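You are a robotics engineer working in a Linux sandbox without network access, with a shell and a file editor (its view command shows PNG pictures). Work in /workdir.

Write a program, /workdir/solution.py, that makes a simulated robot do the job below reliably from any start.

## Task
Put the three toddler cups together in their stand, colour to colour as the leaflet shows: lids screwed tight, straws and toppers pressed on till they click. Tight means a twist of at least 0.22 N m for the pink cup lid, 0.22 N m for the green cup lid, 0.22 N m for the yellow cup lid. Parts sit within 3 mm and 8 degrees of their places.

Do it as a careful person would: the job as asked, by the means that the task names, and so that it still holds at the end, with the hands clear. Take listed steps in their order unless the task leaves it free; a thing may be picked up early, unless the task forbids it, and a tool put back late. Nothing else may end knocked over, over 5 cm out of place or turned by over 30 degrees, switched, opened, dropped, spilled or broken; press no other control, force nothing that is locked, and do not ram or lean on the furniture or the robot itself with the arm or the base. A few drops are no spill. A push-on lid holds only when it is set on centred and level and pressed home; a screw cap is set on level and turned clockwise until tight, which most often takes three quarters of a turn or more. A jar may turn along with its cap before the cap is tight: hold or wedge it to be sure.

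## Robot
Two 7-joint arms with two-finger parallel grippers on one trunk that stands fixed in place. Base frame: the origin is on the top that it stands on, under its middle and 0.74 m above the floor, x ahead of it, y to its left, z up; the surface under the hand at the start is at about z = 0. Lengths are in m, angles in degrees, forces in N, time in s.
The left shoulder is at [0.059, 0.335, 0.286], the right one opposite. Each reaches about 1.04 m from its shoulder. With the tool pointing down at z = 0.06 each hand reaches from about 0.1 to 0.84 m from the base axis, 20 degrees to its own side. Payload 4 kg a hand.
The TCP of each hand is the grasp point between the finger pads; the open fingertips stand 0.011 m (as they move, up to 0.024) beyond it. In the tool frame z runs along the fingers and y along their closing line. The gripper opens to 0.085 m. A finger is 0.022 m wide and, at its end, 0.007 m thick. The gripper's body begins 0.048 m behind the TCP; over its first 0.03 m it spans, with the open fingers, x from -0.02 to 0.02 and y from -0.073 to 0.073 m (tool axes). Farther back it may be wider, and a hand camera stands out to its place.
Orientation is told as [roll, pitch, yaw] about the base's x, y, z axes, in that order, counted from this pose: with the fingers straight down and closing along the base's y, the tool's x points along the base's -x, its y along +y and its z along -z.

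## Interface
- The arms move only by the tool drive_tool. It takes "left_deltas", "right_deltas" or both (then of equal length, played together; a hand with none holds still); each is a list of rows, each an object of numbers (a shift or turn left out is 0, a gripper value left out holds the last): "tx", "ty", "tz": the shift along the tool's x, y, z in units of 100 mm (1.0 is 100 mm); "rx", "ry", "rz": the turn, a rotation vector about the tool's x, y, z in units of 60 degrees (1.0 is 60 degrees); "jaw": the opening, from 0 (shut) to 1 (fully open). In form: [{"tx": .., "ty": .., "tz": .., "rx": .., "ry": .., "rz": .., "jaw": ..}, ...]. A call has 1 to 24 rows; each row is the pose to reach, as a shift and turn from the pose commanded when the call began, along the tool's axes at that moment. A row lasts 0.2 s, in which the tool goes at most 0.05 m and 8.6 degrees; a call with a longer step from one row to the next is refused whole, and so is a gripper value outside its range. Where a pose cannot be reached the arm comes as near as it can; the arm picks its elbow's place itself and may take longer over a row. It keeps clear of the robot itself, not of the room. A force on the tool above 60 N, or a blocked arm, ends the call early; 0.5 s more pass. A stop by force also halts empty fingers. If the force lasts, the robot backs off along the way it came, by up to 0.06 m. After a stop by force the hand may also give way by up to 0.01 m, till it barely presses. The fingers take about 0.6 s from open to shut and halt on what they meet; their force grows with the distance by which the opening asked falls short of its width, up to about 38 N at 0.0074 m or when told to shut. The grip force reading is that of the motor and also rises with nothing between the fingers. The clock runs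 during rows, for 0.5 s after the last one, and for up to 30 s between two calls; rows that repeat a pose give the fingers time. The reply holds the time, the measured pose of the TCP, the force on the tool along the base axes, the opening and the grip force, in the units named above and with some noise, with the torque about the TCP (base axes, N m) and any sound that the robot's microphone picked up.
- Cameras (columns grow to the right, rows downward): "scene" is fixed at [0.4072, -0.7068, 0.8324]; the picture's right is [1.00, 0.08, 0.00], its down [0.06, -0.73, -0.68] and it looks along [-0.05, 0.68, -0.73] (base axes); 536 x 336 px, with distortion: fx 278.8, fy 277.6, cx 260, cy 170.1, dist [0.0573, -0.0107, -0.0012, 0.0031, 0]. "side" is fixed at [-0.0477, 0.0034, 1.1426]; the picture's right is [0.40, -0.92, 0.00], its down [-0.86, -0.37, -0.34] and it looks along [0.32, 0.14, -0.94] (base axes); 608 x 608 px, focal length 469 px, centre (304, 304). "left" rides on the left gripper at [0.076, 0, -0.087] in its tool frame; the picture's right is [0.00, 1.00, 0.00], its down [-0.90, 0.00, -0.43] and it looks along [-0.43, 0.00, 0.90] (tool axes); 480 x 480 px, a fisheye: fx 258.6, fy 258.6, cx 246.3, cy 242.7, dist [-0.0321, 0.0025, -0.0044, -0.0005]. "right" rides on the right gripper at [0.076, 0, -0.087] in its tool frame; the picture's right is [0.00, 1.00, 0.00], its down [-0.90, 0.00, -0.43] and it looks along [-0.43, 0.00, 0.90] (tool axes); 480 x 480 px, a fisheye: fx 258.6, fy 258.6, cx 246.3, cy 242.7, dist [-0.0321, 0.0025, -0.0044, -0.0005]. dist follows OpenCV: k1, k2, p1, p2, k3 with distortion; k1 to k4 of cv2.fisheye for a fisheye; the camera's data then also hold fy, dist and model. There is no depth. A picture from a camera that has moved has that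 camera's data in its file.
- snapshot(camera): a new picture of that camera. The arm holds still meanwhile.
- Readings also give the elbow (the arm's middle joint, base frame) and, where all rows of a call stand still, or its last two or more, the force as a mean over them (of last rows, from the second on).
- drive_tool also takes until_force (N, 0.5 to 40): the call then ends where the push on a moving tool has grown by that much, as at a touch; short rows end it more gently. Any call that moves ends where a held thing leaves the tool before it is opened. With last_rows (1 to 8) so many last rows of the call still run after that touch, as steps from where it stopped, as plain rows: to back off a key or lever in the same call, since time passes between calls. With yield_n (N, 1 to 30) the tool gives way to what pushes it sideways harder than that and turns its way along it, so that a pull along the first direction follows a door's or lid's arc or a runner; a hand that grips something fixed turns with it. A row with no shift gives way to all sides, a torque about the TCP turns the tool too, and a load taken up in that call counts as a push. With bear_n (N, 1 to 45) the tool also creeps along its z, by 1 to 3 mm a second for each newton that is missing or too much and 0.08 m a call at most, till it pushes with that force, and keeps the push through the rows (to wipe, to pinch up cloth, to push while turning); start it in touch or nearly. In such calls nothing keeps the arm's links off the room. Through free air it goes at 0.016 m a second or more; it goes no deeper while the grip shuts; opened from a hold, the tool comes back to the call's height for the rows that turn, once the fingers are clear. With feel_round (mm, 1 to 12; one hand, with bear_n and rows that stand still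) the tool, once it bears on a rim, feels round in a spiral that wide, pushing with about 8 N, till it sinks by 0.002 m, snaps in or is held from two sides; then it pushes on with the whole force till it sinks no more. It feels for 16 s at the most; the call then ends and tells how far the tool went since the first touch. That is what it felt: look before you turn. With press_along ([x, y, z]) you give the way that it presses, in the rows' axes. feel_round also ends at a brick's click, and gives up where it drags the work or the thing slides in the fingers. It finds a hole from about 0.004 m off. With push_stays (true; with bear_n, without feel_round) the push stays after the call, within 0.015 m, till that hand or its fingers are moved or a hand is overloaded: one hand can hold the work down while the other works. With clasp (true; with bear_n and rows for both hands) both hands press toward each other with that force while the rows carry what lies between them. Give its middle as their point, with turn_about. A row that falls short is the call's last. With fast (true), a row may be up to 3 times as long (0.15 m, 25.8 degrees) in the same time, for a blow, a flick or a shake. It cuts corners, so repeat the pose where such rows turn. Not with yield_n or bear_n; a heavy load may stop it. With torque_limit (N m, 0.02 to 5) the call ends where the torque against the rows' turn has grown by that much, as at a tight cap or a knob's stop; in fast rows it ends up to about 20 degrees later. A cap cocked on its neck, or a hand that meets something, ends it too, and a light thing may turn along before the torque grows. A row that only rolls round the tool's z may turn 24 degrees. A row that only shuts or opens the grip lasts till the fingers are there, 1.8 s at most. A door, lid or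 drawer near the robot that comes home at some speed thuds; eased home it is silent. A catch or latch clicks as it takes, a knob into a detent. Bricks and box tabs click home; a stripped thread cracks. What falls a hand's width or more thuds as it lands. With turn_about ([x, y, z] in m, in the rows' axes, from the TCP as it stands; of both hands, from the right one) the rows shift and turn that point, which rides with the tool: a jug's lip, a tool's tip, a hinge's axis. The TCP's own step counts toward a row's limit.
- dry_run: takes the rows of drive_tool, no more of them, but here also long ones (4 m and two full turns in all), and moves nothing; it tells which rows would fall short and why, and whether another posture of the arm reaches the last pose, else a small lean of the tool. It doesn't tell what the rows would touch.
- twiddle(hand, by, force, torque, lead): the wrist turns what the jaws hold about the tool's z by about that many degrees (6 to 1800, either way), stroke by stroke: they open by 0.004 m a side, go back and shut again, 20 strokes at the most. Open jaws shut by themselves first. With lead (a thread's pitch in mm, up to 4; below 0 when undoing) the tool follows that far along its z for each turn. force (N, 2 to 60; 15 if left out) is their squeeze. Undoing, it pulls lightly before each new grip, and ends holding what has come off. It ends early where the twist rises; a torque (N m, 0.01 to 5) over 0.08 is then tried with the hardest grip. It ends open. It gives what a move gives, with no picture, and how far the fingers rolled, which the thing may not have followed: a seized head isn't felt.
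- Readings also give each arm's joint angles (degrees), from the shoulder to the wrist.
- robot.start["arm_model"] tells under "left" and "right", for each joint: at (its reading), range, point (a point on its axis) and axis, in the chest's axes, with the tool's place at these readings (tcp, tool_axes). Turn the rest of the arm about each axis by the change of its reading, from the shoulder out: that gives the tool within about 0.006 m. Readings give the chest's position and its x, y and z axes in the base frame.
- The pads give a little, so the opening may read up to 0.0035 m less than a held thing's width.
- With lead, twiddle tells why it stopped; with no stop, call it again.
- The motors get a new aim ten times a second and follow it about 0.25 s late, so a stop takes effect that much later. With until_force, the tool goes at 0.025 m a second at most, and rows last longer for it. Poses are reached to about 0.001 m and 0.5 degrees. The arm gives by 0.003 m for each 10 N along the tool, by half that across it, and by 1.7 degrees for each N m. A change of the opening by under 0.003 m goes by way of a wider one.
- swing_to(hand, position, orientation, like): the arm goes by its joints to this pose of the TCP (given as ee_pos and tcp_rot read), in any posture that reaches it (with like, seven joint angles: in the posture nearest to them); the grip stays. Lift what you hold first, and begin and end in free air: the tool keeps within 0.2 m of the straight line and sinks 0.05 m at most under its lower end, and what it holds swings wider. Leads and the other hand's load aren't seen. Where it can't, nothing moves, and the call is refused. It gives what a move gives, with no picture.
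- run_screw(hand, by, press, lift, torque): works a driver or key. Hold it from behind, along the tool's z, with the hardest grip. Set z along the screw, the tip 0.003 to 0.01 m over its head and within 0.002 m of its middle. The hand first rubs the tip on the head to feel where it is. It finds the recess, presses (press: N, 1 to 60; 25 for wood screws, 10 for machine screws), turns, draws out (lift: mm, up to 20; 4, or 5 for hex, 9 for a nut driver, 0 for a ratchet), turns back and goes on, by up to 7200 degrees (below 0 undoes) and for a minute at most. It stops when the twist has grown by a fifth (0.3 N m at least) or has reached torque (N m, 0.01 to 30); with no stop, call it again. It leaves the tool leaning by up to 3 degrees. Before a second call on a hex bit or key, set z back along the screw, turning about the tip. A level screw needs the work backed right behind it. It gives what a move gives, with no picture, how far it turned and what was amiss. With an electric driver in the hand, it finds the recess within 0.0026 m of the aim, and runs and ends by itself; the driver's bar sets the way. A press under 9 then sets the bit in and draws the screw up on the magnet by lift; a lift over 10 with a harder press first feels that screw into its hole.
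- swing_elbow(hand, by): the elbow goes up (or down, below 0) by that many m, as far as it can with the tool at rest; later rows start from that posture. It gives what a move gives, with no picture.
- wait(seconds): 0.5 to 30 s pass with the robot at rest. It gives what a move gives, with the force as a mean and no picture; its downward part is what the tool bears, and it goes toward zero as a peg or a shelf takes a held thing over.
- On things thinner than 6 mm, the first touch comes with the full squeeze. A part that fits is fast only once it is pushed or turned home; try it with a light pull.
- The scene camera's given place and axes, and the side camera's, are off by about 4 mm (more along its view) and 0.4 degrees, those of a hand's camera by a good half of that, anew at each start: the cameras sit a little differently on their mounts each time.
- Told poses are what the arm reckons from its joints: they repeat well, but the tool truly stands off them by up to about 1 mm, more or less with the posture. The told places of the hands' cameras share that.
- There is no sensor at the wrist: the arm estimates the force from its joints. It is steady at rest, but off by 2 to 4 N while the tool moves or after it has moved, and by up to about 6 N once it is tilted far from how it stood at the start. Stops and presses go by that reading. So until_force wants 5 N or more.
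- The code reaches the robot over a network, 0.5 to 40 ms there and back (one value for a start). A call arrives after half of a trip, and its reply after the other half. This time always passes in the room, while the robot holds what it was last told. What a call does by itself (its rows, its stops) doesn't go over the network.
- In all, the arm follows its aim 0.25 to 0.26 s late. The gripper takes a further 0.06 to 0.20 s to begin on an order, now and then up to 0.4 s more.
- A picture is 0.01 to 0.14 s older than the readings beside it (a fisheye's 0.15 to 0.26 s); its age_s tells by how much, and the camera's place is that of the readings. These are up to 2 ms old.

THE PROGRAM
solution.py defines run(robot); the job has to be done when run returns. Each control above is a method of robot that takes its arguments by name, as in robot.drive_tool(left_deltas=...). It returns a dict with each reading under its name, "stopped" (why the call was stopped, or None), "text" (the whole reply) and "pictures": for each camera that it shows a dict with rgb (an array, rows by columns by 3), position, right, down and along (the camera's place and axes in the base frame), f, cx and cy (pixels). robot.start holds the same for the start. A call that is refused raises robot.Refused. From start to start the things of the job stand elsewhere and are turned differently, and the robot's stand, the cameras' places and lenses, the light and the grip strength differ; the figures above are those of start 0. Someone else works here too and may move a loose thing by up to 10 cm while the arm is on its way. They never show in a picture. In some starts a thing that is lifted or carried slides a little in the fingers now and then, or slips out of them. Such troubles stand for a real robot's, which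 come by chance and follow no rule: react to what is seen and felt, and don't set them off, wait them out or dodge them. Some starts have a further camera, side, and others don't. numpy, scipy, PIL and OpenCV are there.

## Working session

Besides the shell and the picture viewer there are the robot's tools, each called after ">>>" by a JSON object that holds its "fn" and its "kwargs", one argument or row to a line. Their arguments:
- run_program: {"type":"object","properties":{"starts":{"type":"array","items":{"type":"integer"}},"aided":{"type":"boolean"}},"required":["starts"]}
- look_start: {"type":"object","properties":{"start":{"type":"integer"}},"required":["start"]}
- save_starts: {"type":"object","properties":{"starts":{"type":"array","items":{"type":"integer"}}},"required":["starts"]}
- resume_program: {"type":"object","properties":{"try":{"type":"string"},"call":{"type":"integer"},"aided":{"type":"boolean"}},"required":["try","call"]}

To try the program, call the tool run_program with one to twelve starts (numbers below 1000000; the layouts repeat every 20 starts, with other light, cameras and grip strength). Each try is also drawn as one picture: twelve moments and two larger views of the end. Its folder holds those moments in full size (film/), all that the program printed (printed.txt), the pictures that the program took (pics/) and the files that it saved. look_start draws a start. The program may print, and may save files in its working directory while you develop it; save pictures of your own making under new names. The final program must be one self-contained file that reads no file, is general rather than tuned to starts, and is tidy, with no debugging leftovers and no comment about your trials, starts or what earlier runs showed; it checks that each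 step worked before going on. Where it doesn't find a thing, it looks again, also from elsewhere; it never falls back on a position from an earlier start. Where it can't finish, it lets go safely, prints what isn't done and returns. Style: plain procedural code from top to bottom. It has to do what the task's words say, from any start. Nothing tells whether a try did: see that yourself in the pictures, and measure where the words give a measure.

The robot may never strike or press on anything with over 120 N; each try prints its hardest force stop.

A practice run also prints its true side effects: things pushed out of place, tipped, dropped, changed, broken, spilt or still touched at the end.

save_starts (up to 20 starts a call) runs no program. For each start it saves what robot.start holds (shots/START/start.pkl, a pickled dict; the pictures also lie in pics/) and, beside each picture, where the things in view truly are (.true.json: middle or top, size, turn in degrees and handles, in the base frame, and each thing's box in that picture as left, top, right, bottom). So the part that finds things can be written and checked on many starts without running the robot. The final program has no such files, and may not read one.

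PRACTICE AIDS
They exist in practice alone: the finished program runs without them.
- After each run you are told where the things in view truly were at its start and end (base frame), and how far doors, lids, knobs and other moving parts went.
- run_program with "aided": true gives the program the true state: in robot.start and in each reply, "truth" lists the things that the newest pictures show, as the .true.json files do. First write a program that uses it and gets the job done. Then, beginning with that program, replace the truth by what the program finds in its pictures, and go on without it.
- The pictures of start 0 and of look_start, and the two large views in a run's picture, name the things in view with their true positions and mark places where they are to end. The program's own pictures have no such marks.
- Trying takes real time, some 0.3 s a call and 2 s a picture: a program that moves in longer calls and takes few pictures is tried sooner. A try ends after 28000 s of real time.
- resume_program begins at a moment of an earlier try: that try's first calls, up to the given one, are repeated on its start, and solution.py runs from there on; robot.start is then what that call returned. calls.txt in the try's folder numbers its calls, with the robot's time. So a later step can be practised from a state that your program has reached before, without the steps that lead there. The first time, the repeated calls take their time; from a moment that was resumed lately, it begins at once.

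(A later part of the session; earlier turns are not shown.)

```bash
cd /workdir && cat src/g_find.py src/h_move.py src/i_plan.py
```

```text
# ---------------------------------------------------------------- finding the parts

def floor_at(point):
    if (np.abs(in_frame(world["stand"], point)[:2] + [0, .006]) < [.15, .05]).all():
        return PLATE_TOP
    return TRAY_FLOOR * any((np.abs(in_frame(tray, point)[:2]) < TRAY_HALF).all() for tray in world["trays"])


def resting(kind, middle, tilt, azimuth=0.):
    """The pose of a part that rests with its middle over a point, its axis tilted that way."""
    axis = np.cos(np.radians(tilt)) * UP + np.sin(np.radians(tilt)) * heading(azimuth)
    lowest = min(z * axis[2] - r * norm(axis[:2]) for z, r in PROFILES[kind])
    return at_height(middle - axis * length_of(kind) / 2, floor_at(middle) - lowest), axis


def is_upright(pose):
    return abs(pose[1][2]) > .99


def slack(pose, shift, swing=0., lift=0.):
    """The freedoms of a resting part: over the table, and round and about if it lies."""
    shifts = [(shift, 0, 0), (0, shift, 0)] + [(0, 0, lift)] * (lift > 0)
    if is_upright(pose):
        return freedoms(shifts)
    return freedoms(shifts, [swing * UP, min(swing, 4) * across(pose[1])[0]])


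def all_ways(pose, shift, swing):
    return freedoms(shift * np.eye(3), swing * np.array(across(pose[1])))


def best_views(views, point, things, count):
    """The nearest views that show a point."""
    showing = [view for view in views if sample(view["clear"], project(view, point)) > .5]
    showing.sort(key=lambda view: norm(view["eye"] - point))
    return [view for view in showing[:count + 3] if in_sight(view["eye"], point, things)][:count]


def tint(part):
    return None if part["kind"] == "seal" else part["colour"]


def on_table(points):
    """Which points lie over the open table top."""
    x, y = world["corner"]
    off = points[..., :2] - world["leaflet"]
    in_front = (off[..., 0] < -.004) | (np.abs(off[..., 1]) > LEAFLET_HALF + .004)
    within = (points[..., :2] > [x - .7, y - .005]) & (points[..., :2] < [x - .005, y + 1.085])
    return in_front & within.all(-1) & (norm(points[..., :2]) > .055)


def table_grid(cell):
    x, y = world["corner"]
    return level_grid(np.arange(x - .72, x + .04, cell), np.arange(y - .08, y + 1.12, cell), .016)


def colour_spots(views, colour, things):
    """Places on the table where something of this colour is."""
    grid = table_grid(.003)
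    seen = merged(views, lambda view: view["masks"][colour], grid).astype(np.float32) * on_table(grid)
    seen = cv2.GaussianBlur(seen, (0, 0), 1.5) + .3 * cv2.GaussianBlur(seen, (0, 0), 6)
    spots = [grid[i, j] for i, j in peaks(seen, 13, 30) if seen[i, j] > .25]
    return [spot for spot in spots if distance(spot + .016 * UP, things) > 0][:9]


def rough_fit(kind, colour, spot, tilt, views):
    """The best place, and heading, for a part with this tilt near a spot; and its match."""
    standing = tilt % 180 == 0
    steps = np.linspace(-.012, .012, 9) if standing else np.linspace(-.02, .02, 11)
    twists = np.pad(level_grid(steps, steps, 0).reshape(-1, 3), ((0, 0), (0, 3)))
    pose, score = None, -1
    for azimuth in np.arange(0, 360, 360 if standing else 30):
        scores = match(kind, colour, resting(kind, spot, tilt, azimuth), views[:2], twists, spot, 3)
        if scores.max() > score:
            pose, score = resting(kind, spot + twists[scores.argmax(), :3], tilt, azimuth), scores.max()
    if score < .15:
        return pose, score
    return search(kind, colour, pose, views, slack(pose, .003, 10, 0 if standing else .002), 4, 100)


def free_fit(kind, colour, pose, views, above=-1.):
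    """The best pose of a part that may lean on something, from a rough one; and its match."""
    for shift, swing in ((.007, 14), (.003, 6)):
        pose, score = search(kind, colour, pose, views, all_ways(pose, shift, swing), 6, 200, above)
    return pose, score


def tube_guesses(views):
    """Poses of toppled seals along the thin pale streaks that the views show."""
    cell = .002
    grid = table_grid(cell)
    x, y = np.meshgrid(*[np.arange(-7, 8) * cell] * 2, indexing="ij")
    layers = [merged(views, lambda view: np.log(view["rgb"][..., 1] + 40), grid * [1, 1, z / .016]).astype(np.float32)
              for z in (.011, .016, .021)]
    pale = ramp(merged(views, lambda view: view["pale"], grid).astype(np.float32), .2, .5) * on_table(grid)
    best, best_azimuth = np.zeros(pale.shape), np.zeros(pale.shape)
    for angle in np.arange(0, 180, 6):
        ux, uy, _ = heading(angle)
        bands = [(np.abs(x * ux + y * uy) < .011) * np.exp(-((y * ux - x * uy - offset) / .0016) ** 2)
                 for offset in (0, .0065, -.0065)]
        ridges = []
        for layer in layers:
            middle, left, right = (cv2.filter2D(layer, -1, band / band.sum()) for band in bands)
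            ridges.append(pale * np.arctan(20 * (middle - np.maximum(left, right) + .15 * np.abs(left - right))))
        for azimuth in (angle, angle + 180):
            beyond, *tube = (np.roll(ridges[k], np.round(-ahead * heading(azimuth)[:2] / cell).astype(int), (0, 1))
                             for k, ahead in ((0, -.068), (0, -.036), (1, -.015), (2, .006)))
            score = np.mean(tube, 0) + np.min(tube, 0) - np.maximum(beyond, 0)
            best_azimuth[score > best] = azimuth
            best = np.maximum(best, score)
    return [resting("seal", grid[i, j] + shift * heading(best_azimuth[i, j]), 76, best_azimuth[i, j] + back)
            for i, j in peaks(best, 11, 28) if best[i, j] > .05 for shift, back in ((0, 0), (-.02, 180))]


def seal_fit(pose, views):
    """A seal's pose near a guess, and its match."""
    ways = all_ways(pose, .002, 2)
    if not is_upright(pose):
        side = across(pose[1])[0]
        slides = np.array([[*(ahead * unit(pose[1] * [1, 1, 0]) + aside * side + up * UP), 0, 0, yaw]
                           for ahead in np.arange(-.034, .035, .002) for aside in (-.004, 0, .004)
                           for up in (0, .004) for yaw in (-.06, 0, .06)])
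        middle = middle_of("seal", pose)
        pose = shifted_pose(pose, middle, slides[match("seal", None, pose, views[:2], slides, middle, 3).argmax()])
        ways = freedoms([.003 * pose[1], .002 * side, .003 * UP], [3 * UP, 4 * side])
    pose, score = search("seal", None, pose, views[:3], ways, 4, 120)
    return search("seal", None, pose, views, .4 * ways, 3, 120) if score > .15 else (pose, score)


def adopt(candidates, missing, least):
    """Gives each missing part the best of the poses found for it that is not taken up by another."""
    for score, kind, colour, pose in sorted(candidates, key=lambda candidate: -candidate[0]):
        takers = [part for part in missing if part["pose"] is None and (part["kind"], tint(part)) == (kind, colour)]
        if score > least and takers and on_table(middle_of(kind, pose)):
            taken = solids([cylinder for part in world["parts"] if part["pose"]
                            for cylinder in part_cylinders(part["kind"], part["pose"])])
            if distance(pose[0] + np.outer([.2, .5, .85], pose[1]) * length_of(kind), taken).min() > .003:
                takers[0].update(pose=pose, score=score)


def find_parts(views, missing, near=None):
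    """Looks for the missing parts in these views, everywhere or within 0.16 m of a point."""
    def wanted(colour):
        return sorted({part["kind"] for part in missing if part["pose"] is None and tint(part) == colour})

    def in_range(point):
        return near is None or norm((point - near)[:2]) < .16

    candidates = []
    for upright in (True, False):
        things = obstacles()
        for colour in filter(wanted, COLOURS):
            for spot in filter(in_range, colour_spots(views, colour, things)):
                showing = best_views(views, spot, things, 4)
                for kind in wanted(colour):
                    for tilt in RESTS[kind][:1] if upright else RESTS[kind]:
                        pose, score = rough_fit(kind, colour, spot, tilt, showing)
                        candidates.append((score, kind, colour, pose))
                        if not upright and score > .2:
                            pose, score = free_fit(kind, colour, pose, showing)
                            candidates.append((score - .08, kind, colour, pose))
        adopt(candidates, missing, .55 if upright else .3)
    if wanted(None):
        things = obstacles()
        for guess in tube_guesses(views) + [(at_height(top, TRAY_FLOOR), UP) for top, _ in pegs()]:
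            if in_range(guess[0]):
                pose, score = seal_fit(guess, best_views(views, middle_of("seal", guess), things, 6))
                doubted = any(norm(middle_of("seal", pose) - place) < .015 for place in world["doubted"])
                candidates.append((score - .1 * doubted, "seal", None, pose))
        adopt(candidates, missing, .25)
# ---------------------------------------------------------------- moving
# Whatever goes wrong on the way raises RuntimeError; the main loop recovers from it.

def command(name, **arguments):
    reply = getattr(world["robot"], name)(**arguments)
    if "left_ee_pos" in reply:
        world["readings"] = reply
    if "snap" in reply["text"] and world["current"]:
        world["current"]["clicked"] = True
    reason = reply.get("stopped") or ""
    if any(words in reason for words in ("left the tool", "blocked", "passed its limit")):
        raise RuntimeError(reason)
    return reply


def joints_of(hand):
    return np.array(world["readings"][hand + "_joint angles"])


def opening_of(hand):
    return world["readings"][hand + "_width"]


def look(hand):
    command("wait", seconds=.5)
    return make_view(hand, command("snapshot", camera=hand)["pictures"][hand], world["readings"])


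def set_opening(hand, opening):
    command("drive_tool", **{hand + "_deltas": [{"jaw": float(min(1, opening / FULL_OPENING))}]})


def drive(hand, tcp, axes, step=.02, **options):
    """Moves the tool in a straight line, by this step a row."""
    start, start_axes = tool_pose(hand)
    shift, twist = (tcp - start) @ start_axes, Rotation.from_matrix(start_axes.T @ axes).as_rotvec(degrees=True)
    count = int(np.clip(np.ceil(max(norm(shift) / step, norm(twist) / 4)), 1, 24))
    whole = np.r_[shift / .1, twist / 60]
    rows = [dict(zip(("tx", "ty", "tz", "rx", "ry", "rz"), (whole * (k + 1) / count).tolist())) for k in range(count)]
    return command("drive_tool", **{hand + "_deltas": rows}, **options)


def roll(hand, degrees, step, **options):
    """Turns the tool about its own axis, clockwise as seen from the wrist."""
    count = int(np.clip(np.ceil(abs(degrees) / step), 1, 24))
    rows = [{"rz": float(degrees / 60 * (k + 1) / count)} for k in range(count)]
    return command("drive_tool", **{hand + "_deltas": rows}, **options)


def rise(hand, by, step=.012, **options):
    tcp, axes = tool_pose(hand)
    return drive(hand, tcp + by * UP, axes, step, **options)


def is_near(hand, tcp, axes, metres, degrees):
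    here, here_axes = tool_pose(hand)
    return norm(here - tcp) < metres and angle_between(here_axes.T, axes.T).max() < degrees


def align(hand, tcp, axes, tries=3):
    """Brings the tool exactly to a pose close by."""
    for _ in range(tries):
        if not is_near(hand, tcp, axes, .00025, .2):
            drive(hand, tcp, axes)


def hand_shape(hand):
    """The hand and what it holds, as spheres in tool axes."""
    loads = [load_spheres(part["kind"], part["in hand"]) for part in world["parts"] if part.get("holder") == hand]
    return np.concatenate([hand_spheres(opening_of(hand))] + loads)


def swing_is_clear(hand, start, end, offset, spheres, things, margin):
    """Whether the arm can go from one posture to another; offset is the model's error at the first."""
    share = np.linspace(0, 1, int(travel(start, end) / 1.5) + 4)[:, None]
    joints = start + share * (end - start)
    tcp, axes = forward(hand, joints)[2:]
    tcp = tcp + (1 - share) * offset
    bulge = norm(np.cross(tcp - tcp[0], unit(tcp[-1] - tcp[0]))).max()
    if bulge > .16 or tcp[:, 2].min() < tcp[[0, -1], 2].min() - .035:
        return False
    strides = norm(np.diff(carried(spheres[-1:], tcp, axes)[:, 0], axis=0)) + norm(np.diff(tcp, axis=0))
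    gone = np.r_[0, np.cumsum(strides)] / 2
    for room, enough in ((hand_clearance(spheres, tcp, axes, things), margin),
                         (arm_clearance(hand, joints, things), .005)):
        needed = np.minimum(room[0] + 7 * margin * gone, room[-1] + 7 * margin * (gone[-1] - gone)) - .002
        if (room < np.minimum(needed, enough)).any():
            return False
    return True


def nearest_posture(hand, tcp, axes, like):
    """The easiest posture for a pose, coming from another; and its cost, infinite if there is none."""
    options = postures(hand, tcp, axes)
    cost = np.nan_to_num(strain(options) + travel(options, like), nan=np.inf, posinf=np.inf)
    best = cost.argmin(-1)[..., None]
    return np.take_along_axis(options, best[..., None], -2)[..., 0, :], cost.min(-1)


def waypoints(hand, start, goal, spheres, things, margin, count):
    """Roomy postures above and round the two ends of a way, and between them."""
    groups = [start + rng.uniform(-.1, 1.1, (8 * count, 1)) * (goal - start) + rng.normal(0, 20, (8 * count, 7))]
    for end in (start, goal):
        tcp, axes = forward(hand, end)[2:]
        shifts = rng.normal(0, .04, (4 * count, 3)) + rng.uniform(0, .2, (4 * count, 1)) * (UP - axes[:, 2]) / 2
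        turns = rng.normal(0, 10, (4 * count, 3))
        shifts[:4], turns[:4] = np.outer([.03, .07, .12, .2], UP), 0
        axes = Rotation.from_rotvec(turns, degrees=True).as_matrix() @ axes
        groups.append(nearest_posture(hand, tcp + shifts, axes, end)[0])
    stops = []
    for group, least, most in zip(groups, (2 * margin, margin, margin), (count, count // 3, count // 3)):
        group = group[np.isfinite(strain(group))]
        if len(group):
            room = hand_clearance(spheres, *forward(hand, group)[2:], things)
            stops += list(group[(room > least) & (arm_clearance(hand, group, things) > .005)][:most])
    return stops


def route(hand, goal, margin, count, direct):
    """Postures to swing through, one after another, from here to the goal; or None."""
    start, spheres, things = joints_of(hand), hand_shape(hand), obstacles(hand)
    offset = tool_pose(hand)[0] - forward(hand, start)[2]
    if direct and swing_is_clear(hand, start, goal, offset, spheres, things, margin):
        return [goal]
    nodes = np.array([start, goal] + waypoints(hand, start, goal, spheres, things, margin, count))
    cost = travel(nodes[:, None], nodes[None]) + 15
    cost[0, 1] = np.inf
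    clear = set()
    for _ in range(15 * count):
        before = dijkstra(cost, indices=0, return_predecessors=True)[1]
        path = [1]
        while path[0] > 0:
            path.insert(0, before[path[0]])
        if path[0] < 0:
            return None
        for a, b in zip(path, path[1:]):
            if (a, b) in clear or swing_is_clear(hand, nodes[a], nodes[b], offset * (a == 0), spheres, things, margin):
                clear.add((a, b))
            else:
                cost[a, b] = cost[b, a] = np.inf
                break
        else:
            return list(nodes[path[1:]])
    return None


def go(hand, tcp, axes, like=None):
    """Swings the arm to a pose in free air, along a clear way."""
    goal, cost = nearest_posture(hand, tcp, axes, joints_of(hand) if like is None else like)
    if not np.isfinite(cost):
        raise RuntimeError("a pose is out of reach")
    if travel(goal, joints_of(hand)) < 10 and is_near(hand, tcp, axes, .002, 2):
        return
    if hand_clearance(hand_shape(hand), tcp, axes, obstacles(hand)) < -.001:
        raise RuntimeError("there is no room for the hand")
    direct = True
    for margin, count in ((.02, 40), (.012, 60), (.008, 90), (.006, 90)):
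        path = route(hand, goal, margin, count, direct)
        try:
            for joints in path or ():
                position, turned = forward(hand, joints)[2:]
                orientation = Rotation.from_matrix(turned @ FINGERS_DOWN).as_euler("xyz", degrees=True)
                command("swing_to", hand=hand, position=position.tolist(), orientation=orientation.tolist(),
                        like=joints.tolist())
        except world["robot"].Refused:
            direct, path = False, None
        if path:
            return
    raise RuntimeError("there is no clear way for the arm")


def parked(hand):
    """The pose and posture in which an arm waits."""
    tcp, axes = np.array([.29, .5 if hand == "left" else -.42, .34]), leaning(0, 0)
    return tcp, axes, postures(hand, tcp, axes)[0]


def park(hand):
    go(hand, *parked(hand))


def ready(hand, opening):
    """Gets the other arm out of the way, and opens this hand where there is room for that."""
    park(other(hand))
    if abs(opening_of(hand) - opening) > .003:
        room = hand_clearance(hand_spheres(opening), *tool_pose(hand), obstacles(hand))
        if opening > opening_of(hand) and room < 0:
            park(hand)
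        set_opening(hand, opening)
# ---------------------------------------------------------------- choosing grips and viewpoints

def grips_of(kind, holds=None):
    """Ways to hold a part: its pose in tool axes, its width there, the hand's lean and a cost."""
    grips = []
    for low, high, width, cost in holds or HOLDS[kind]:
        tip = fingertip(width)
        corners = np.array([(x, 0, tip - z) for x in (-PAD_HALF, PAD_HALF) for z in (0, .02)])
        for lean in np.arange(-135, 136, 15):
            axis = np.array([np.sin(np.radians(lean)), 0, -np.cos(np.radians(lean))])
            for aside, depth in ((0, .007), (-.006, .004), (.006, .004)) if lean else ((0, .007),):
                anchor = np.array([aside, 0, tip - depth])
                for extra in (0, .005):
                    foot = anchor - axis * (low + extra + ((anchor - corners) @ axis).max())
                    line = foot + np.arange(low, high, .001)[:, None] * axis
                    bite = np.sum((np.abs(line[:, 0]) < PAD_HALF - .0005) & (line[:, 2] < tip - .0005))
                    ball = foot + .026 * axis
                    if bite >= 7 and (kind != "topper" or abs(ball[0]) < .007 and ball[2] < tip - .004):
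                        grips.append({"in hand": (foot, axis), "width": width, "lean": abs(lean),
                                      "cost": cost + 2 * max(0, 14 - bite) + 1000 * (extra + abs(aside))})
    return grips


def tilt_cost(degrees):
    return .6 * degrees + .008 * degrees ** 2


def tool_on(pose, in_hand, closing):
    """The tool's pose when it holds a part at this pose, with its closing line as near to this as can be."""
    def frame(axis, line):
        line = unit(line - axis * (line @ axis)[..., None])
        return tool_axes(axis, line)

    axes = frame(pose[1], np.asarray(closing, float)) @ frame(in_hand[1], np.array([0, 1., 0])).T
    return pose[0] - axes @ in_hand[0], axes


def split_at(things, point):
    """Obstacles as two sets: what lies flat or stands right under a point, and the rest."""
    cylinders, boxes, spheres = things
    under = norm(cylinders[:, :2] - point[:2]) < .008
    flat = [box for box in boxes if box[0][2] + box[1][2] < RING_TOP]
    tall = [box for box in boxes if box[0][2] + box[1][2] >= RING_TOP]
    return (cylinders[under], flat, spheres[:0]), (cylinders[~under], tall, spheres)


def crowding(spheres, tcp, axes, support, hazards):
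    """A cost that grows as the hand nears a hazard, and is infinite where it touches anything."""
    points = carried(spheres, tcp, axes)
    room = distance(points, hazards) - spheres[:, 3]
    free = (room.min(-1) > 0) & ((distance(points, support) - spheres[:, 3]).min(-1) > 0)
    return np.where(free, 10 * (np.clip(1 - room / .012, 0, 1) ** 2).sum(-1), np.inf)


def stances(hand, kind, pose, grip, lift, things):
    """The ways for one hand to stand at a part with this grip, come up to it and lift it."""
    tcp, axes = tool_on(pose, grip["in hand"], circle(pose[1], 24))
    fingers = axes[:, :, 2]
    ends = [tcp, tcp - STAND_OFF * fingers, tcp + lift * UP]
    joints = [postures(hand, end, axes) for end in ends]
    cost = np.max([strain(q) for q in joints], 0) + tilt_cost(angle_between(fingers, -UP))[:, None]
    cost[fingers[:, 2] > -.1] = np.inf
    usable = np.isfinite(cost).any(1)
    if not usable.any():
        return None
    tcp, axes, fingers, cost, joints = tcp[usable], axes[usable], fingers[usable], cost[usable], joints[0][usable]
    shut, sets = hand_spheres(grip["width"]), split_at(things, pose[0])
    tight = np.max([crowding(shut, tcp + share * lift * UP, axes, *sets) for share in (0, .5, 1)], 0)
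    openings = np.minimum(grip["width"] + np.array([.018, .009]), FULL_OPENING)
    wide = [extra + np.max([crowding(hand_spheres(opening), tcp, axes, *sets),
                            crowding(hand_spheres(opening), tcp - .3 * STAND_OFF * fingers, axes, *sets),
                            crowding(hand_spheres(max(opening, PEEP)), tcp - STAND_OFF * fingers, axes, *sets)], 0)
            for opening, extra in zip(openings, (0, 12))]
    cost = cost + np.maximum(tight, np.min(wide, 0))[:, None]
    i, k = np.nonzero(np.isfinite(cost))
    room = arm_clearance(hand, joints[i, k], things) if len(i) else np.zeros(0)
    i, k, room = i[room > 0], k[room > 0], room[room > 0]
    if not len(i):
        return None
    return {"closing": axes[i, :, 1], "joints": joints[i, k], "opening": openings[np.argmin(wide, 0)][i],
            "cost": cost[i, k] + 800 * np.clip(.04 - room, 0, 1)}


def stance_at(options, k):
    return {key: values[k] for key, values in options.items()}


def lift_for(part):
    """How far a loose part has to be lifted to hang clear."""
    foot = part["pose"][0]
    in_ring = any(norm((foot - ring_place(colour, 0))[:2]) < .025 for colour in COLOURS)
    return max(LIFT, in_ring * (HOVER[part["kind"]] - foot[2]))


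def plan_carry(part, goal, lift):
    """The best hand, grip and two stances for taking a part to a goal pose; or None."""
    kind, best = part["kind"], None
    things = {hand: obstacles(hand, part_of(kind, part["colour"]), parked(other(hand))[2]) for hand in HANDS}

    def least_cost(grip):
        tilts = [abs(angle_between(pose[1], UP) - grip["lean"]) for pose in (part["pose"], goal)]
        return grip["cost"] + sum(map(tilt_cost, tilts))

    for grip in sorted(grips_of(kind), key=least_cost):
        if least_cost(grip) > (best["cost"] - 20 if best else 300):
            break
        body = solids(part_cylinders(kind, grip["in hand"]))
        if hand_clearance(hand_spheres(grip["width"] + .009), np.zeros(3), np.eye(3), body) < -.0005:
            continue
        for hand in HANDS:
            pick = stances(hand, kind, part["pose"], grip, lift_for(part), things[hand])
            put = pick and stances(hand, kind, goal, grip, lift, things[hand])
            if not put:
                continue
            way = travel(pick["joints"], joints_of(hand))
            beyond = max(0, -SIDE[hand] * part["pose"][0][1] - .15)
            cost = (pick["cost"] + .1 * way - 15 * (way < 25) + 400 * beyond)[:, None] + put["cost"] + grip["cost"]
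            cost += .2 * travel(pick["joints"][:, None], put["joints"]) + 50 * part["failed with"].count(hand)
            i, j = np.unravel_index(cost.argmin(), cost.shape)
            if not best or cost[i, j] < best["cost"]:
                best = {"hand": hand, "grip": grip, "cost": cost[i, j],
                        "pick": stance_at(pick, i), "put": stance_at(put, j)}
    return best


def plan_put(part, goal, lift, like):
    """The stance for putting a held part down as it now sits in the fingers."""
    hand = part["holder"]
    put = stances(hand, part["kind"], goal, part, lift, obstacles(hand))
    if not put:
        raise RuntimeError("it sits badly in the fingers")
    return stance_at(put, (put["cost"] + .5 * travel(put["joints"], like)).argmin())


def viewpoint(hand, part, target, axes, like, aside=0., slant=0.):
    """Where the tool, turned this way, best stands for a close look at a point of a part; or None."""
    spheres, things, screens = hand_shape(hand), obstacles(hand), obstacles(hand, part)
    pitch, sideways, far = (grid.ravel() for grid in np.meshgrid(
        np.radians([-22, -12, 0, 10, 22, 32, 42]), [-.3, -.15, 0, .15, .3], np.arange(.14, .33, .02)))
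    rays = unit(np.stack([-np.sin(pitch), sideways, np.cos(pitch)], -1))
    tcp = target - (far[:, None] * rays + CAMERA) @ axes.T
    joints, effort = nearest_posture(hand, tcp, axes, like)
    cost = 600 * far + .3 * effort + 60 * np.abs(np.abs(sideways) - aside)
    cost += (.5 + slant / 20) * np.abs(angle_between(rays @ axes.T, -UP) - slant)
    own = np.zeros((0, 8)), [], spheres[spheres[:, 2] > -.05] + [0, 0, 0, .015]
    for k in np.argsort(cost):
        if (np.isfinite(cost[k]) and hand_clearance(spheres, tcp[k], axes, things) > .018
                and arm_clearance(hand, joints[k], things) > .005
                and in_sight(CAMERA, CAMERA + far[k] * rays[k], own, .01)
                and in_sight(tcp[k] + axes @ CAMERA, target, screens)):
            return tcp[k], axes, joints[k]
    return None
```

```bash
cd /workdir && cat src/j_sight.py
```

```text
# ---------------------------------------------------------------- looking closely

def part_of(kind, colour):
    return next(part for part in world["parts"] if (part["kind"], part["colour"]) == (kind, colour))


def beneath(part):
    level = STEPS.index(part["kind"])
    return part_of(STEPS[level - 1], part["colour"]) if level else None


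def loose_parts():
    return [part for part in world["parts"] if not part["seated"] and not part["holder"]]


def stack_of(colour):
    return [part for part in world["parts"] if part["seated"] and part["colour"] == colour]


def seat_of(part):
    """The pose in which a part is set into the stand."""
    below = beneath(part)
    place = below["pose"][0] if below else ring_place(part["colour"], 0)
    return at_height(place, LID_SET_ON if part["kind"] == "lid" else SEATED[part["kind"]]), UP


def held_pose(part, readings=None):
    tcp, axes = tool_pose(part["holder"], readings)
    return tcp + axes @ part["in hand"][0], axes @ part["in hand"][1]


def blanked(view, parts):
    """A view without the pixels that these parts cover."""
    clear = view["clear"].copy()
    for part in parts:
        pose = held_pose(part, view["source"][2]) if part["holder"] else part["pose"]
        for low, high, radius in BULK[part["kind"]] if pose else ():
            rims = [pose[0] + z * pose[1] + (radius + .002) * circle(pose[1], 16) for z in (low, high)]
            pixels = project(view, np.concatenate(rims))
            if np.abs(pixels).max() < 2000:
                cv2.fillConvexPoly(clear, cv2.convexHull(np.round(pixels).astype(np.int32)), 0)
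    return {**view, "clear": clear}


def unscreened(views, part):
    """The views without the other parts that stand nearer to the camera than this one."""
    def reach(view, it):
        return norm(view["eye"] - middle_of(it["kind"], it["pose"]))

    def screens(view, it):
        below = it["seated"] and part["seated"] and it["colour"] == part["colour"]
        return it["holder"] or (it["pose"] is not None and not below and reach(view, it) < reach(view, part))

    return [blanked(view, [it for it in world["parts"] if it is not part and screens(view, it)]) for view in views]


def share_shown(kind, pose, view):
    return np.mean(sample(view["clear"], project(view, outline(kind, pose, view)[0])) > .5)


def has_gone(part, view):
    """Whether a view shows the place of a loose part well, and the part isn't there."""
    kind, pose = part["kind"], part["pose"]
    middle, (seen,) = middle_of(kind, pose), unscreened([view], part)
    return (norm(middle - view["eye"]) < .32 and share_shown(kind, pose, seen) > .7
            and in_sight(view["eye"], middle, obstacles(without=part))
            and search(kind, tint(part), pose, [seen], slack(pose, .004, 5, .002), 5, 100)[1] < LEAST_MATCH)


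def refresh(view, point):
    """Looks for those loose parts round a point that aren't where they were; returns them."""
    gone = [part for part in loose_parts()
            if part["pose"] and norm((part["pose"][0] - point)[:2]) < .2 and has_gone(part, view)]
    places = [middle_of(part["kind"], part["pose"]) for part in gone]
    world["doubted"] += places
    for part in gone:
        part["pose"] = None
    for part, place in zip(gone, places):
        find_parts([blanked(view, world["parts"])], [part], place)
    return gone


def measure(part, views):
    """Refines a loose part's pose from close views; returns its match."""
    kind, views = part["kind"], unscreened(views, part)
    ways = freedoms(np.diag([.004, .004, .002]), 4 * np.array(across(part["pose"][1])))
    pose, score = close_fit(kind, tint(part), part["pose"], views, ways)
    level = resting(kind, middle_of(kind, pose), 0 if pose[1][2] > 0 else 180)
    if kind != "seal" and angle_between(pose[1], level[1]) < 7 and abs(pose[0][2] - level[0][2]) < .003:
        pose = polish(kind, level, views, slack(level, .003))[0]
    part["pose"] = pose
    return score


def inspect(part):
    """Finds a loose part anew in close views from several sides."""
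    middle = middle_of(part["kind"], part["pose"])
    hand, views = "left" if middle[1] > 0 else "right", []
    ready(hand, FULL_OPENING)
    for azimuth, slant in ((0, 0), (70, 25), (-70, 25), (120, 25), (-120, 25)):
        axes = leaning(bearing(middle - shoulder(hand)) + azimuth, 0)
        spot = len(views) < 3 and viewpoint(hand, part, middle, axes, joints_of(hand), slant=slant)
        if spot:
            go(hand, *spot)
            views.append(look(hand))
    if views:
        part["pose"] = None
        find_parts([blanked(view, world["parts"]) for view in views], [part], middle)


def measure_in_hand(part, view):
    """Corrects the pose of a held part where it has clearly slid or turned in the fingers; returns its match."""
    kind, colour, pose = part["kind"], tint(part), held_pose(part)
    views = [blanked(view, stack_of(colour))]
    if share_shown(kind, pose, views[0]) < .8 * share_shown(kind, pose, view):
        views, colour = [view], None
    tcp, axes = tool_pose(part["holder"])
    x, y, z = axes.T
    middle, pads = middle_of(kind, pose), tcp + (fingertip(part["width"]) - .01) * z
    swivel = np.radians(6) * np.r_[np.cross(y, middle - pads), y]
    ways = np.r_[freedoms([.003 * x, .004 * z, .0002 * y], [(4 if kind == "topper" else .3) * np.cross(y, pose[1])]),
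                 [swivel]]
    steady = search(kind, colour, pose, views, freedoms(.0005 * axes.T, [.5 * y]), 3, 100)[1]
    if kind == "straw":   # too little of it shows between the fingers to tell more
        return steady
    guess, (found, score) = pose, search(kind, colour, pose, views, ways)
    for degrees in (-15, 15, -30, 30, -45, 45) if score < .6 else ():
        turned = shifted_pose(pose, pads, np.r_[0, 0, 0, np.radians(degrees) * y])
        far_found, far_score = search(kind, colour, turned, views, 1.5 * ways)
        if far_score > score + .1:
            guess, found, score = far_found, far_found, far_score
    if score < max(steady + .12, LEAST_MATCH):
        return steady
    foot, axis = polish(kind, found, views, ways, guess)[0]
    part["in hand"] = (foot - tcp) @ axes, axis @ axes
    return score


def move_stand(stand):
    """Takes the stand, and all that it holds, to be at a new pose."""
    for part in world["parts"]:
        if part["seated"]:
            foot, axis = part["pose"]
            part["pose"] = in_base(stand, in_frame(world["stand"], foot)), turn(UP, stand[2] - world["stand"][2]) @ axis
    world["stand"] = stand


def measure_stand(views):
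    """Refines the stand's pose from its dots; False if they aren't where they were."""
    sights = sight_dots([blanked(view, world["parts"]) for view in views], world["stand"])

    def misfit(x):
        places = dot_places(world["stand"] + x * [.001, .001, 1])
        return np.concatenate([(project(view, places[k]) - pixel) / .3 for view, k, pixel in sights] + [x / [5, 5, 1]])

    if sights:
        change = least_squares(misfit, np.full(3, .1), diff_step=.05, loss="soft_l1").x
        move_stand(world["stand"] + change * [.001, .001, 1])
    return bool(sights)


def measure_stack(part, views):
    """Refines where a stack stands from one of its parts; False if that isn't seen there."""
    kind, views, ways = part["kind"], unscreened(views, part), slack(part["pose"], .002)
    (foot, _), score = close_fit(kind, tint(part), part["pose"], views, ways, SHOWS_FROM[kind])
    if score > LEAST_MATCH and kind not in CLICKING:
        for it in stack_of(part["colour"]):
            it["pose"] = at_height(foot, it["pose"][0][2]), UP
    return score > LEAST_MATCH - .1 * (kind in CLICKING)


def measure_seat(part, views):
    """Refines the place where a part is to go in; False if what takes it isn't seen."""
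    found, below = measure_stand(views), beneath(part)
    if part["kind"] == "topper":
        found = measure_stack(beneath(below), views)
        below["pose"] = polish("straw", below["pose"], unscreened(views, below), slack(below["pose"], .001),
                               above=SHOWS_FROM["straw"])[0]
    elif below:
        found = measure_stack(below, views)
    return found


def is_seen_seated(part, hand):
    """Looks, if need be from several sides, whether a part sits where it was put."""
    if part["kind"] not in CLICKING and measure_stack(part, [look(hand)]):
        return True
    top = part["pose"][0] + length_of(part["kind"]) * UP
    for azimuth in bearing(tool_pose(hand)[1][:, 1]) + np.array([90, 180, 0, -90]):
        spot = viewpoint(hand, part, top, leaning(azimuth, 0), joints_of(hand), slant=42)
        if spot:
            go(hand, *spot)
            if measure_stack(part, [look(hand)]):
                return True
    return False


def lid_offset(lid, views):
    """The height of a lid's rim and its tilt."""
    views, ways = unscreened(views, lid), all_ways(lid["pose"], .003, 3)
    foot, axis = close_fit("lid", lid["colour"], lid["pose"], views, ways, SHOWS_FROM["lid"])[0]
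    return foot[2], angle_between(axis, UP)


# ---------------------------------------------------------------- looking the table over

def look_round(hand, shift=(0, 0), azimuth=0.):
    """Views of this arm's side of the table from above."""
    ready(hand, FULL_OPENING)
    views = []
    for place in SURVEY[hand]:
        place = np.r_[np.add(place, shift), .27]
        while hand_clearance(hand_shape(hand), place, leaning(azimuth, 0), obstacles(hand)) < .02 and place[2] < .33:
            place[2] += .02
        try:
            go(hand, place, leaning(azimuth, 0))
            views.append(look(hand))
        except RuntimeError as trouble:
            print("A viewpoint is left out:", trouble)
    return views


def calibrate_camera(hand, views):
    """Adds views of the stand from three sides, and finds the camera's mounting error."""
    park(other(hand))
    for _ in range(3):
        place, close = np.array([min(world["stand"][0], .33) - .03, world["stand"][1], .19]), []
        for azimuth in bearing(place - shoulder(hand)) + np.array([0, 115, -115]):
            try:
                go(hand, place, leaning(azimuth, 0))
                close.append(look(hand))
            except RuntimeError as trouble:
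                print("A viewpoint is left out:", trouble)
        if len(sight_dots(close, world["stand"])) >= 5:
            calibrate(hand, views + close)
            return
        views = []
        stand = find_stand(close or look_round(hand))
        world["stand"] = world["stand"] if stand is None else stand
    raise RuntimeError("the stand's dots can't be seen")


def take_stock(views):
    """Finds the stand and all loose parts anew in views of the whole table."""
    stand = find_stand(views) if not measure_stand(views) else None
    if stand is not None:
        move_stand(stand)
        measure_stand(views)
    strays = [part for part in loose_parts() if part["tries"] and (not beneath(part) or beneath(part)["seated"])]
    for part in loose_parts():
        part["pose"] = None
    for part in strays:
        kind, seat = part["kind"], seat_of(part)
        showing = best_views(views, seat[0] + length_of(kind) * UP, obstacles(), 4)
        pose, score = free_fit(kind, tint(part), seat, showing, SHOWS_FROM[kind])
        if score > .5 and pose[0][2] > seat[0][2] - .004:
            part["pose"] = pose
    stacks = [part for part in world["parts"] if part["pose"]]
    find_parts([blanked(view, stacks) for view in views], loose_parts())


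def survey():
    """Looks the whole table over again, each time from other places."""
    world["surveys"] += 1
    shift = .03 * heading(137. * world["surveys"])[:2] - [.02, 0]
    take_stock([view for hand in HANDS for view in look_round(hand, shift, 15. * (-1) ** world["surveys"])])
    world["unsure"] = False


def get_bearings(start):
    """Learns the room, the cameras' errors and where everything lies."""
    for hand in HANDS:
        picture = start["pictures"][hand]
        world["gains"][hand] = white_balance(picture["rgb"]).astype(np.float32)
        world["lever"][hand] = camera_axes(picture) @ (np.array(picture["position"]) - start[hand + "_ee_pos"])
    for shift in ((0, 0), (-.04, .03), (-.02, -.04)):
        views = {hand: look_round(hand, shift) for hand in HANDS}
        for hand in HANDS:
            gains = [white_balance(view["source"][1]["rgb"]) for view in views[hand]]
            world["gains"][hand] = np.median(gains, 0).astype(np.float32)
            views[hand] = [make_view(*view["source"]) for view in views[hand]]
        stand = find_stand(views["left"] + views["right"])
        if stand is not None:
            break
    else:
        raise RuntimeError("the stand can't be found")
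    world["stand"] = stand
    find_room(views["left"] + views["right"])
    for hand in HANDS[::-1]:
        calibrate_camera(hand, views[hand])
    views = [make_view(*view["source"]) for view in views["left"] + views["right"]]
    find_room(views)
    take_stock(views)
```

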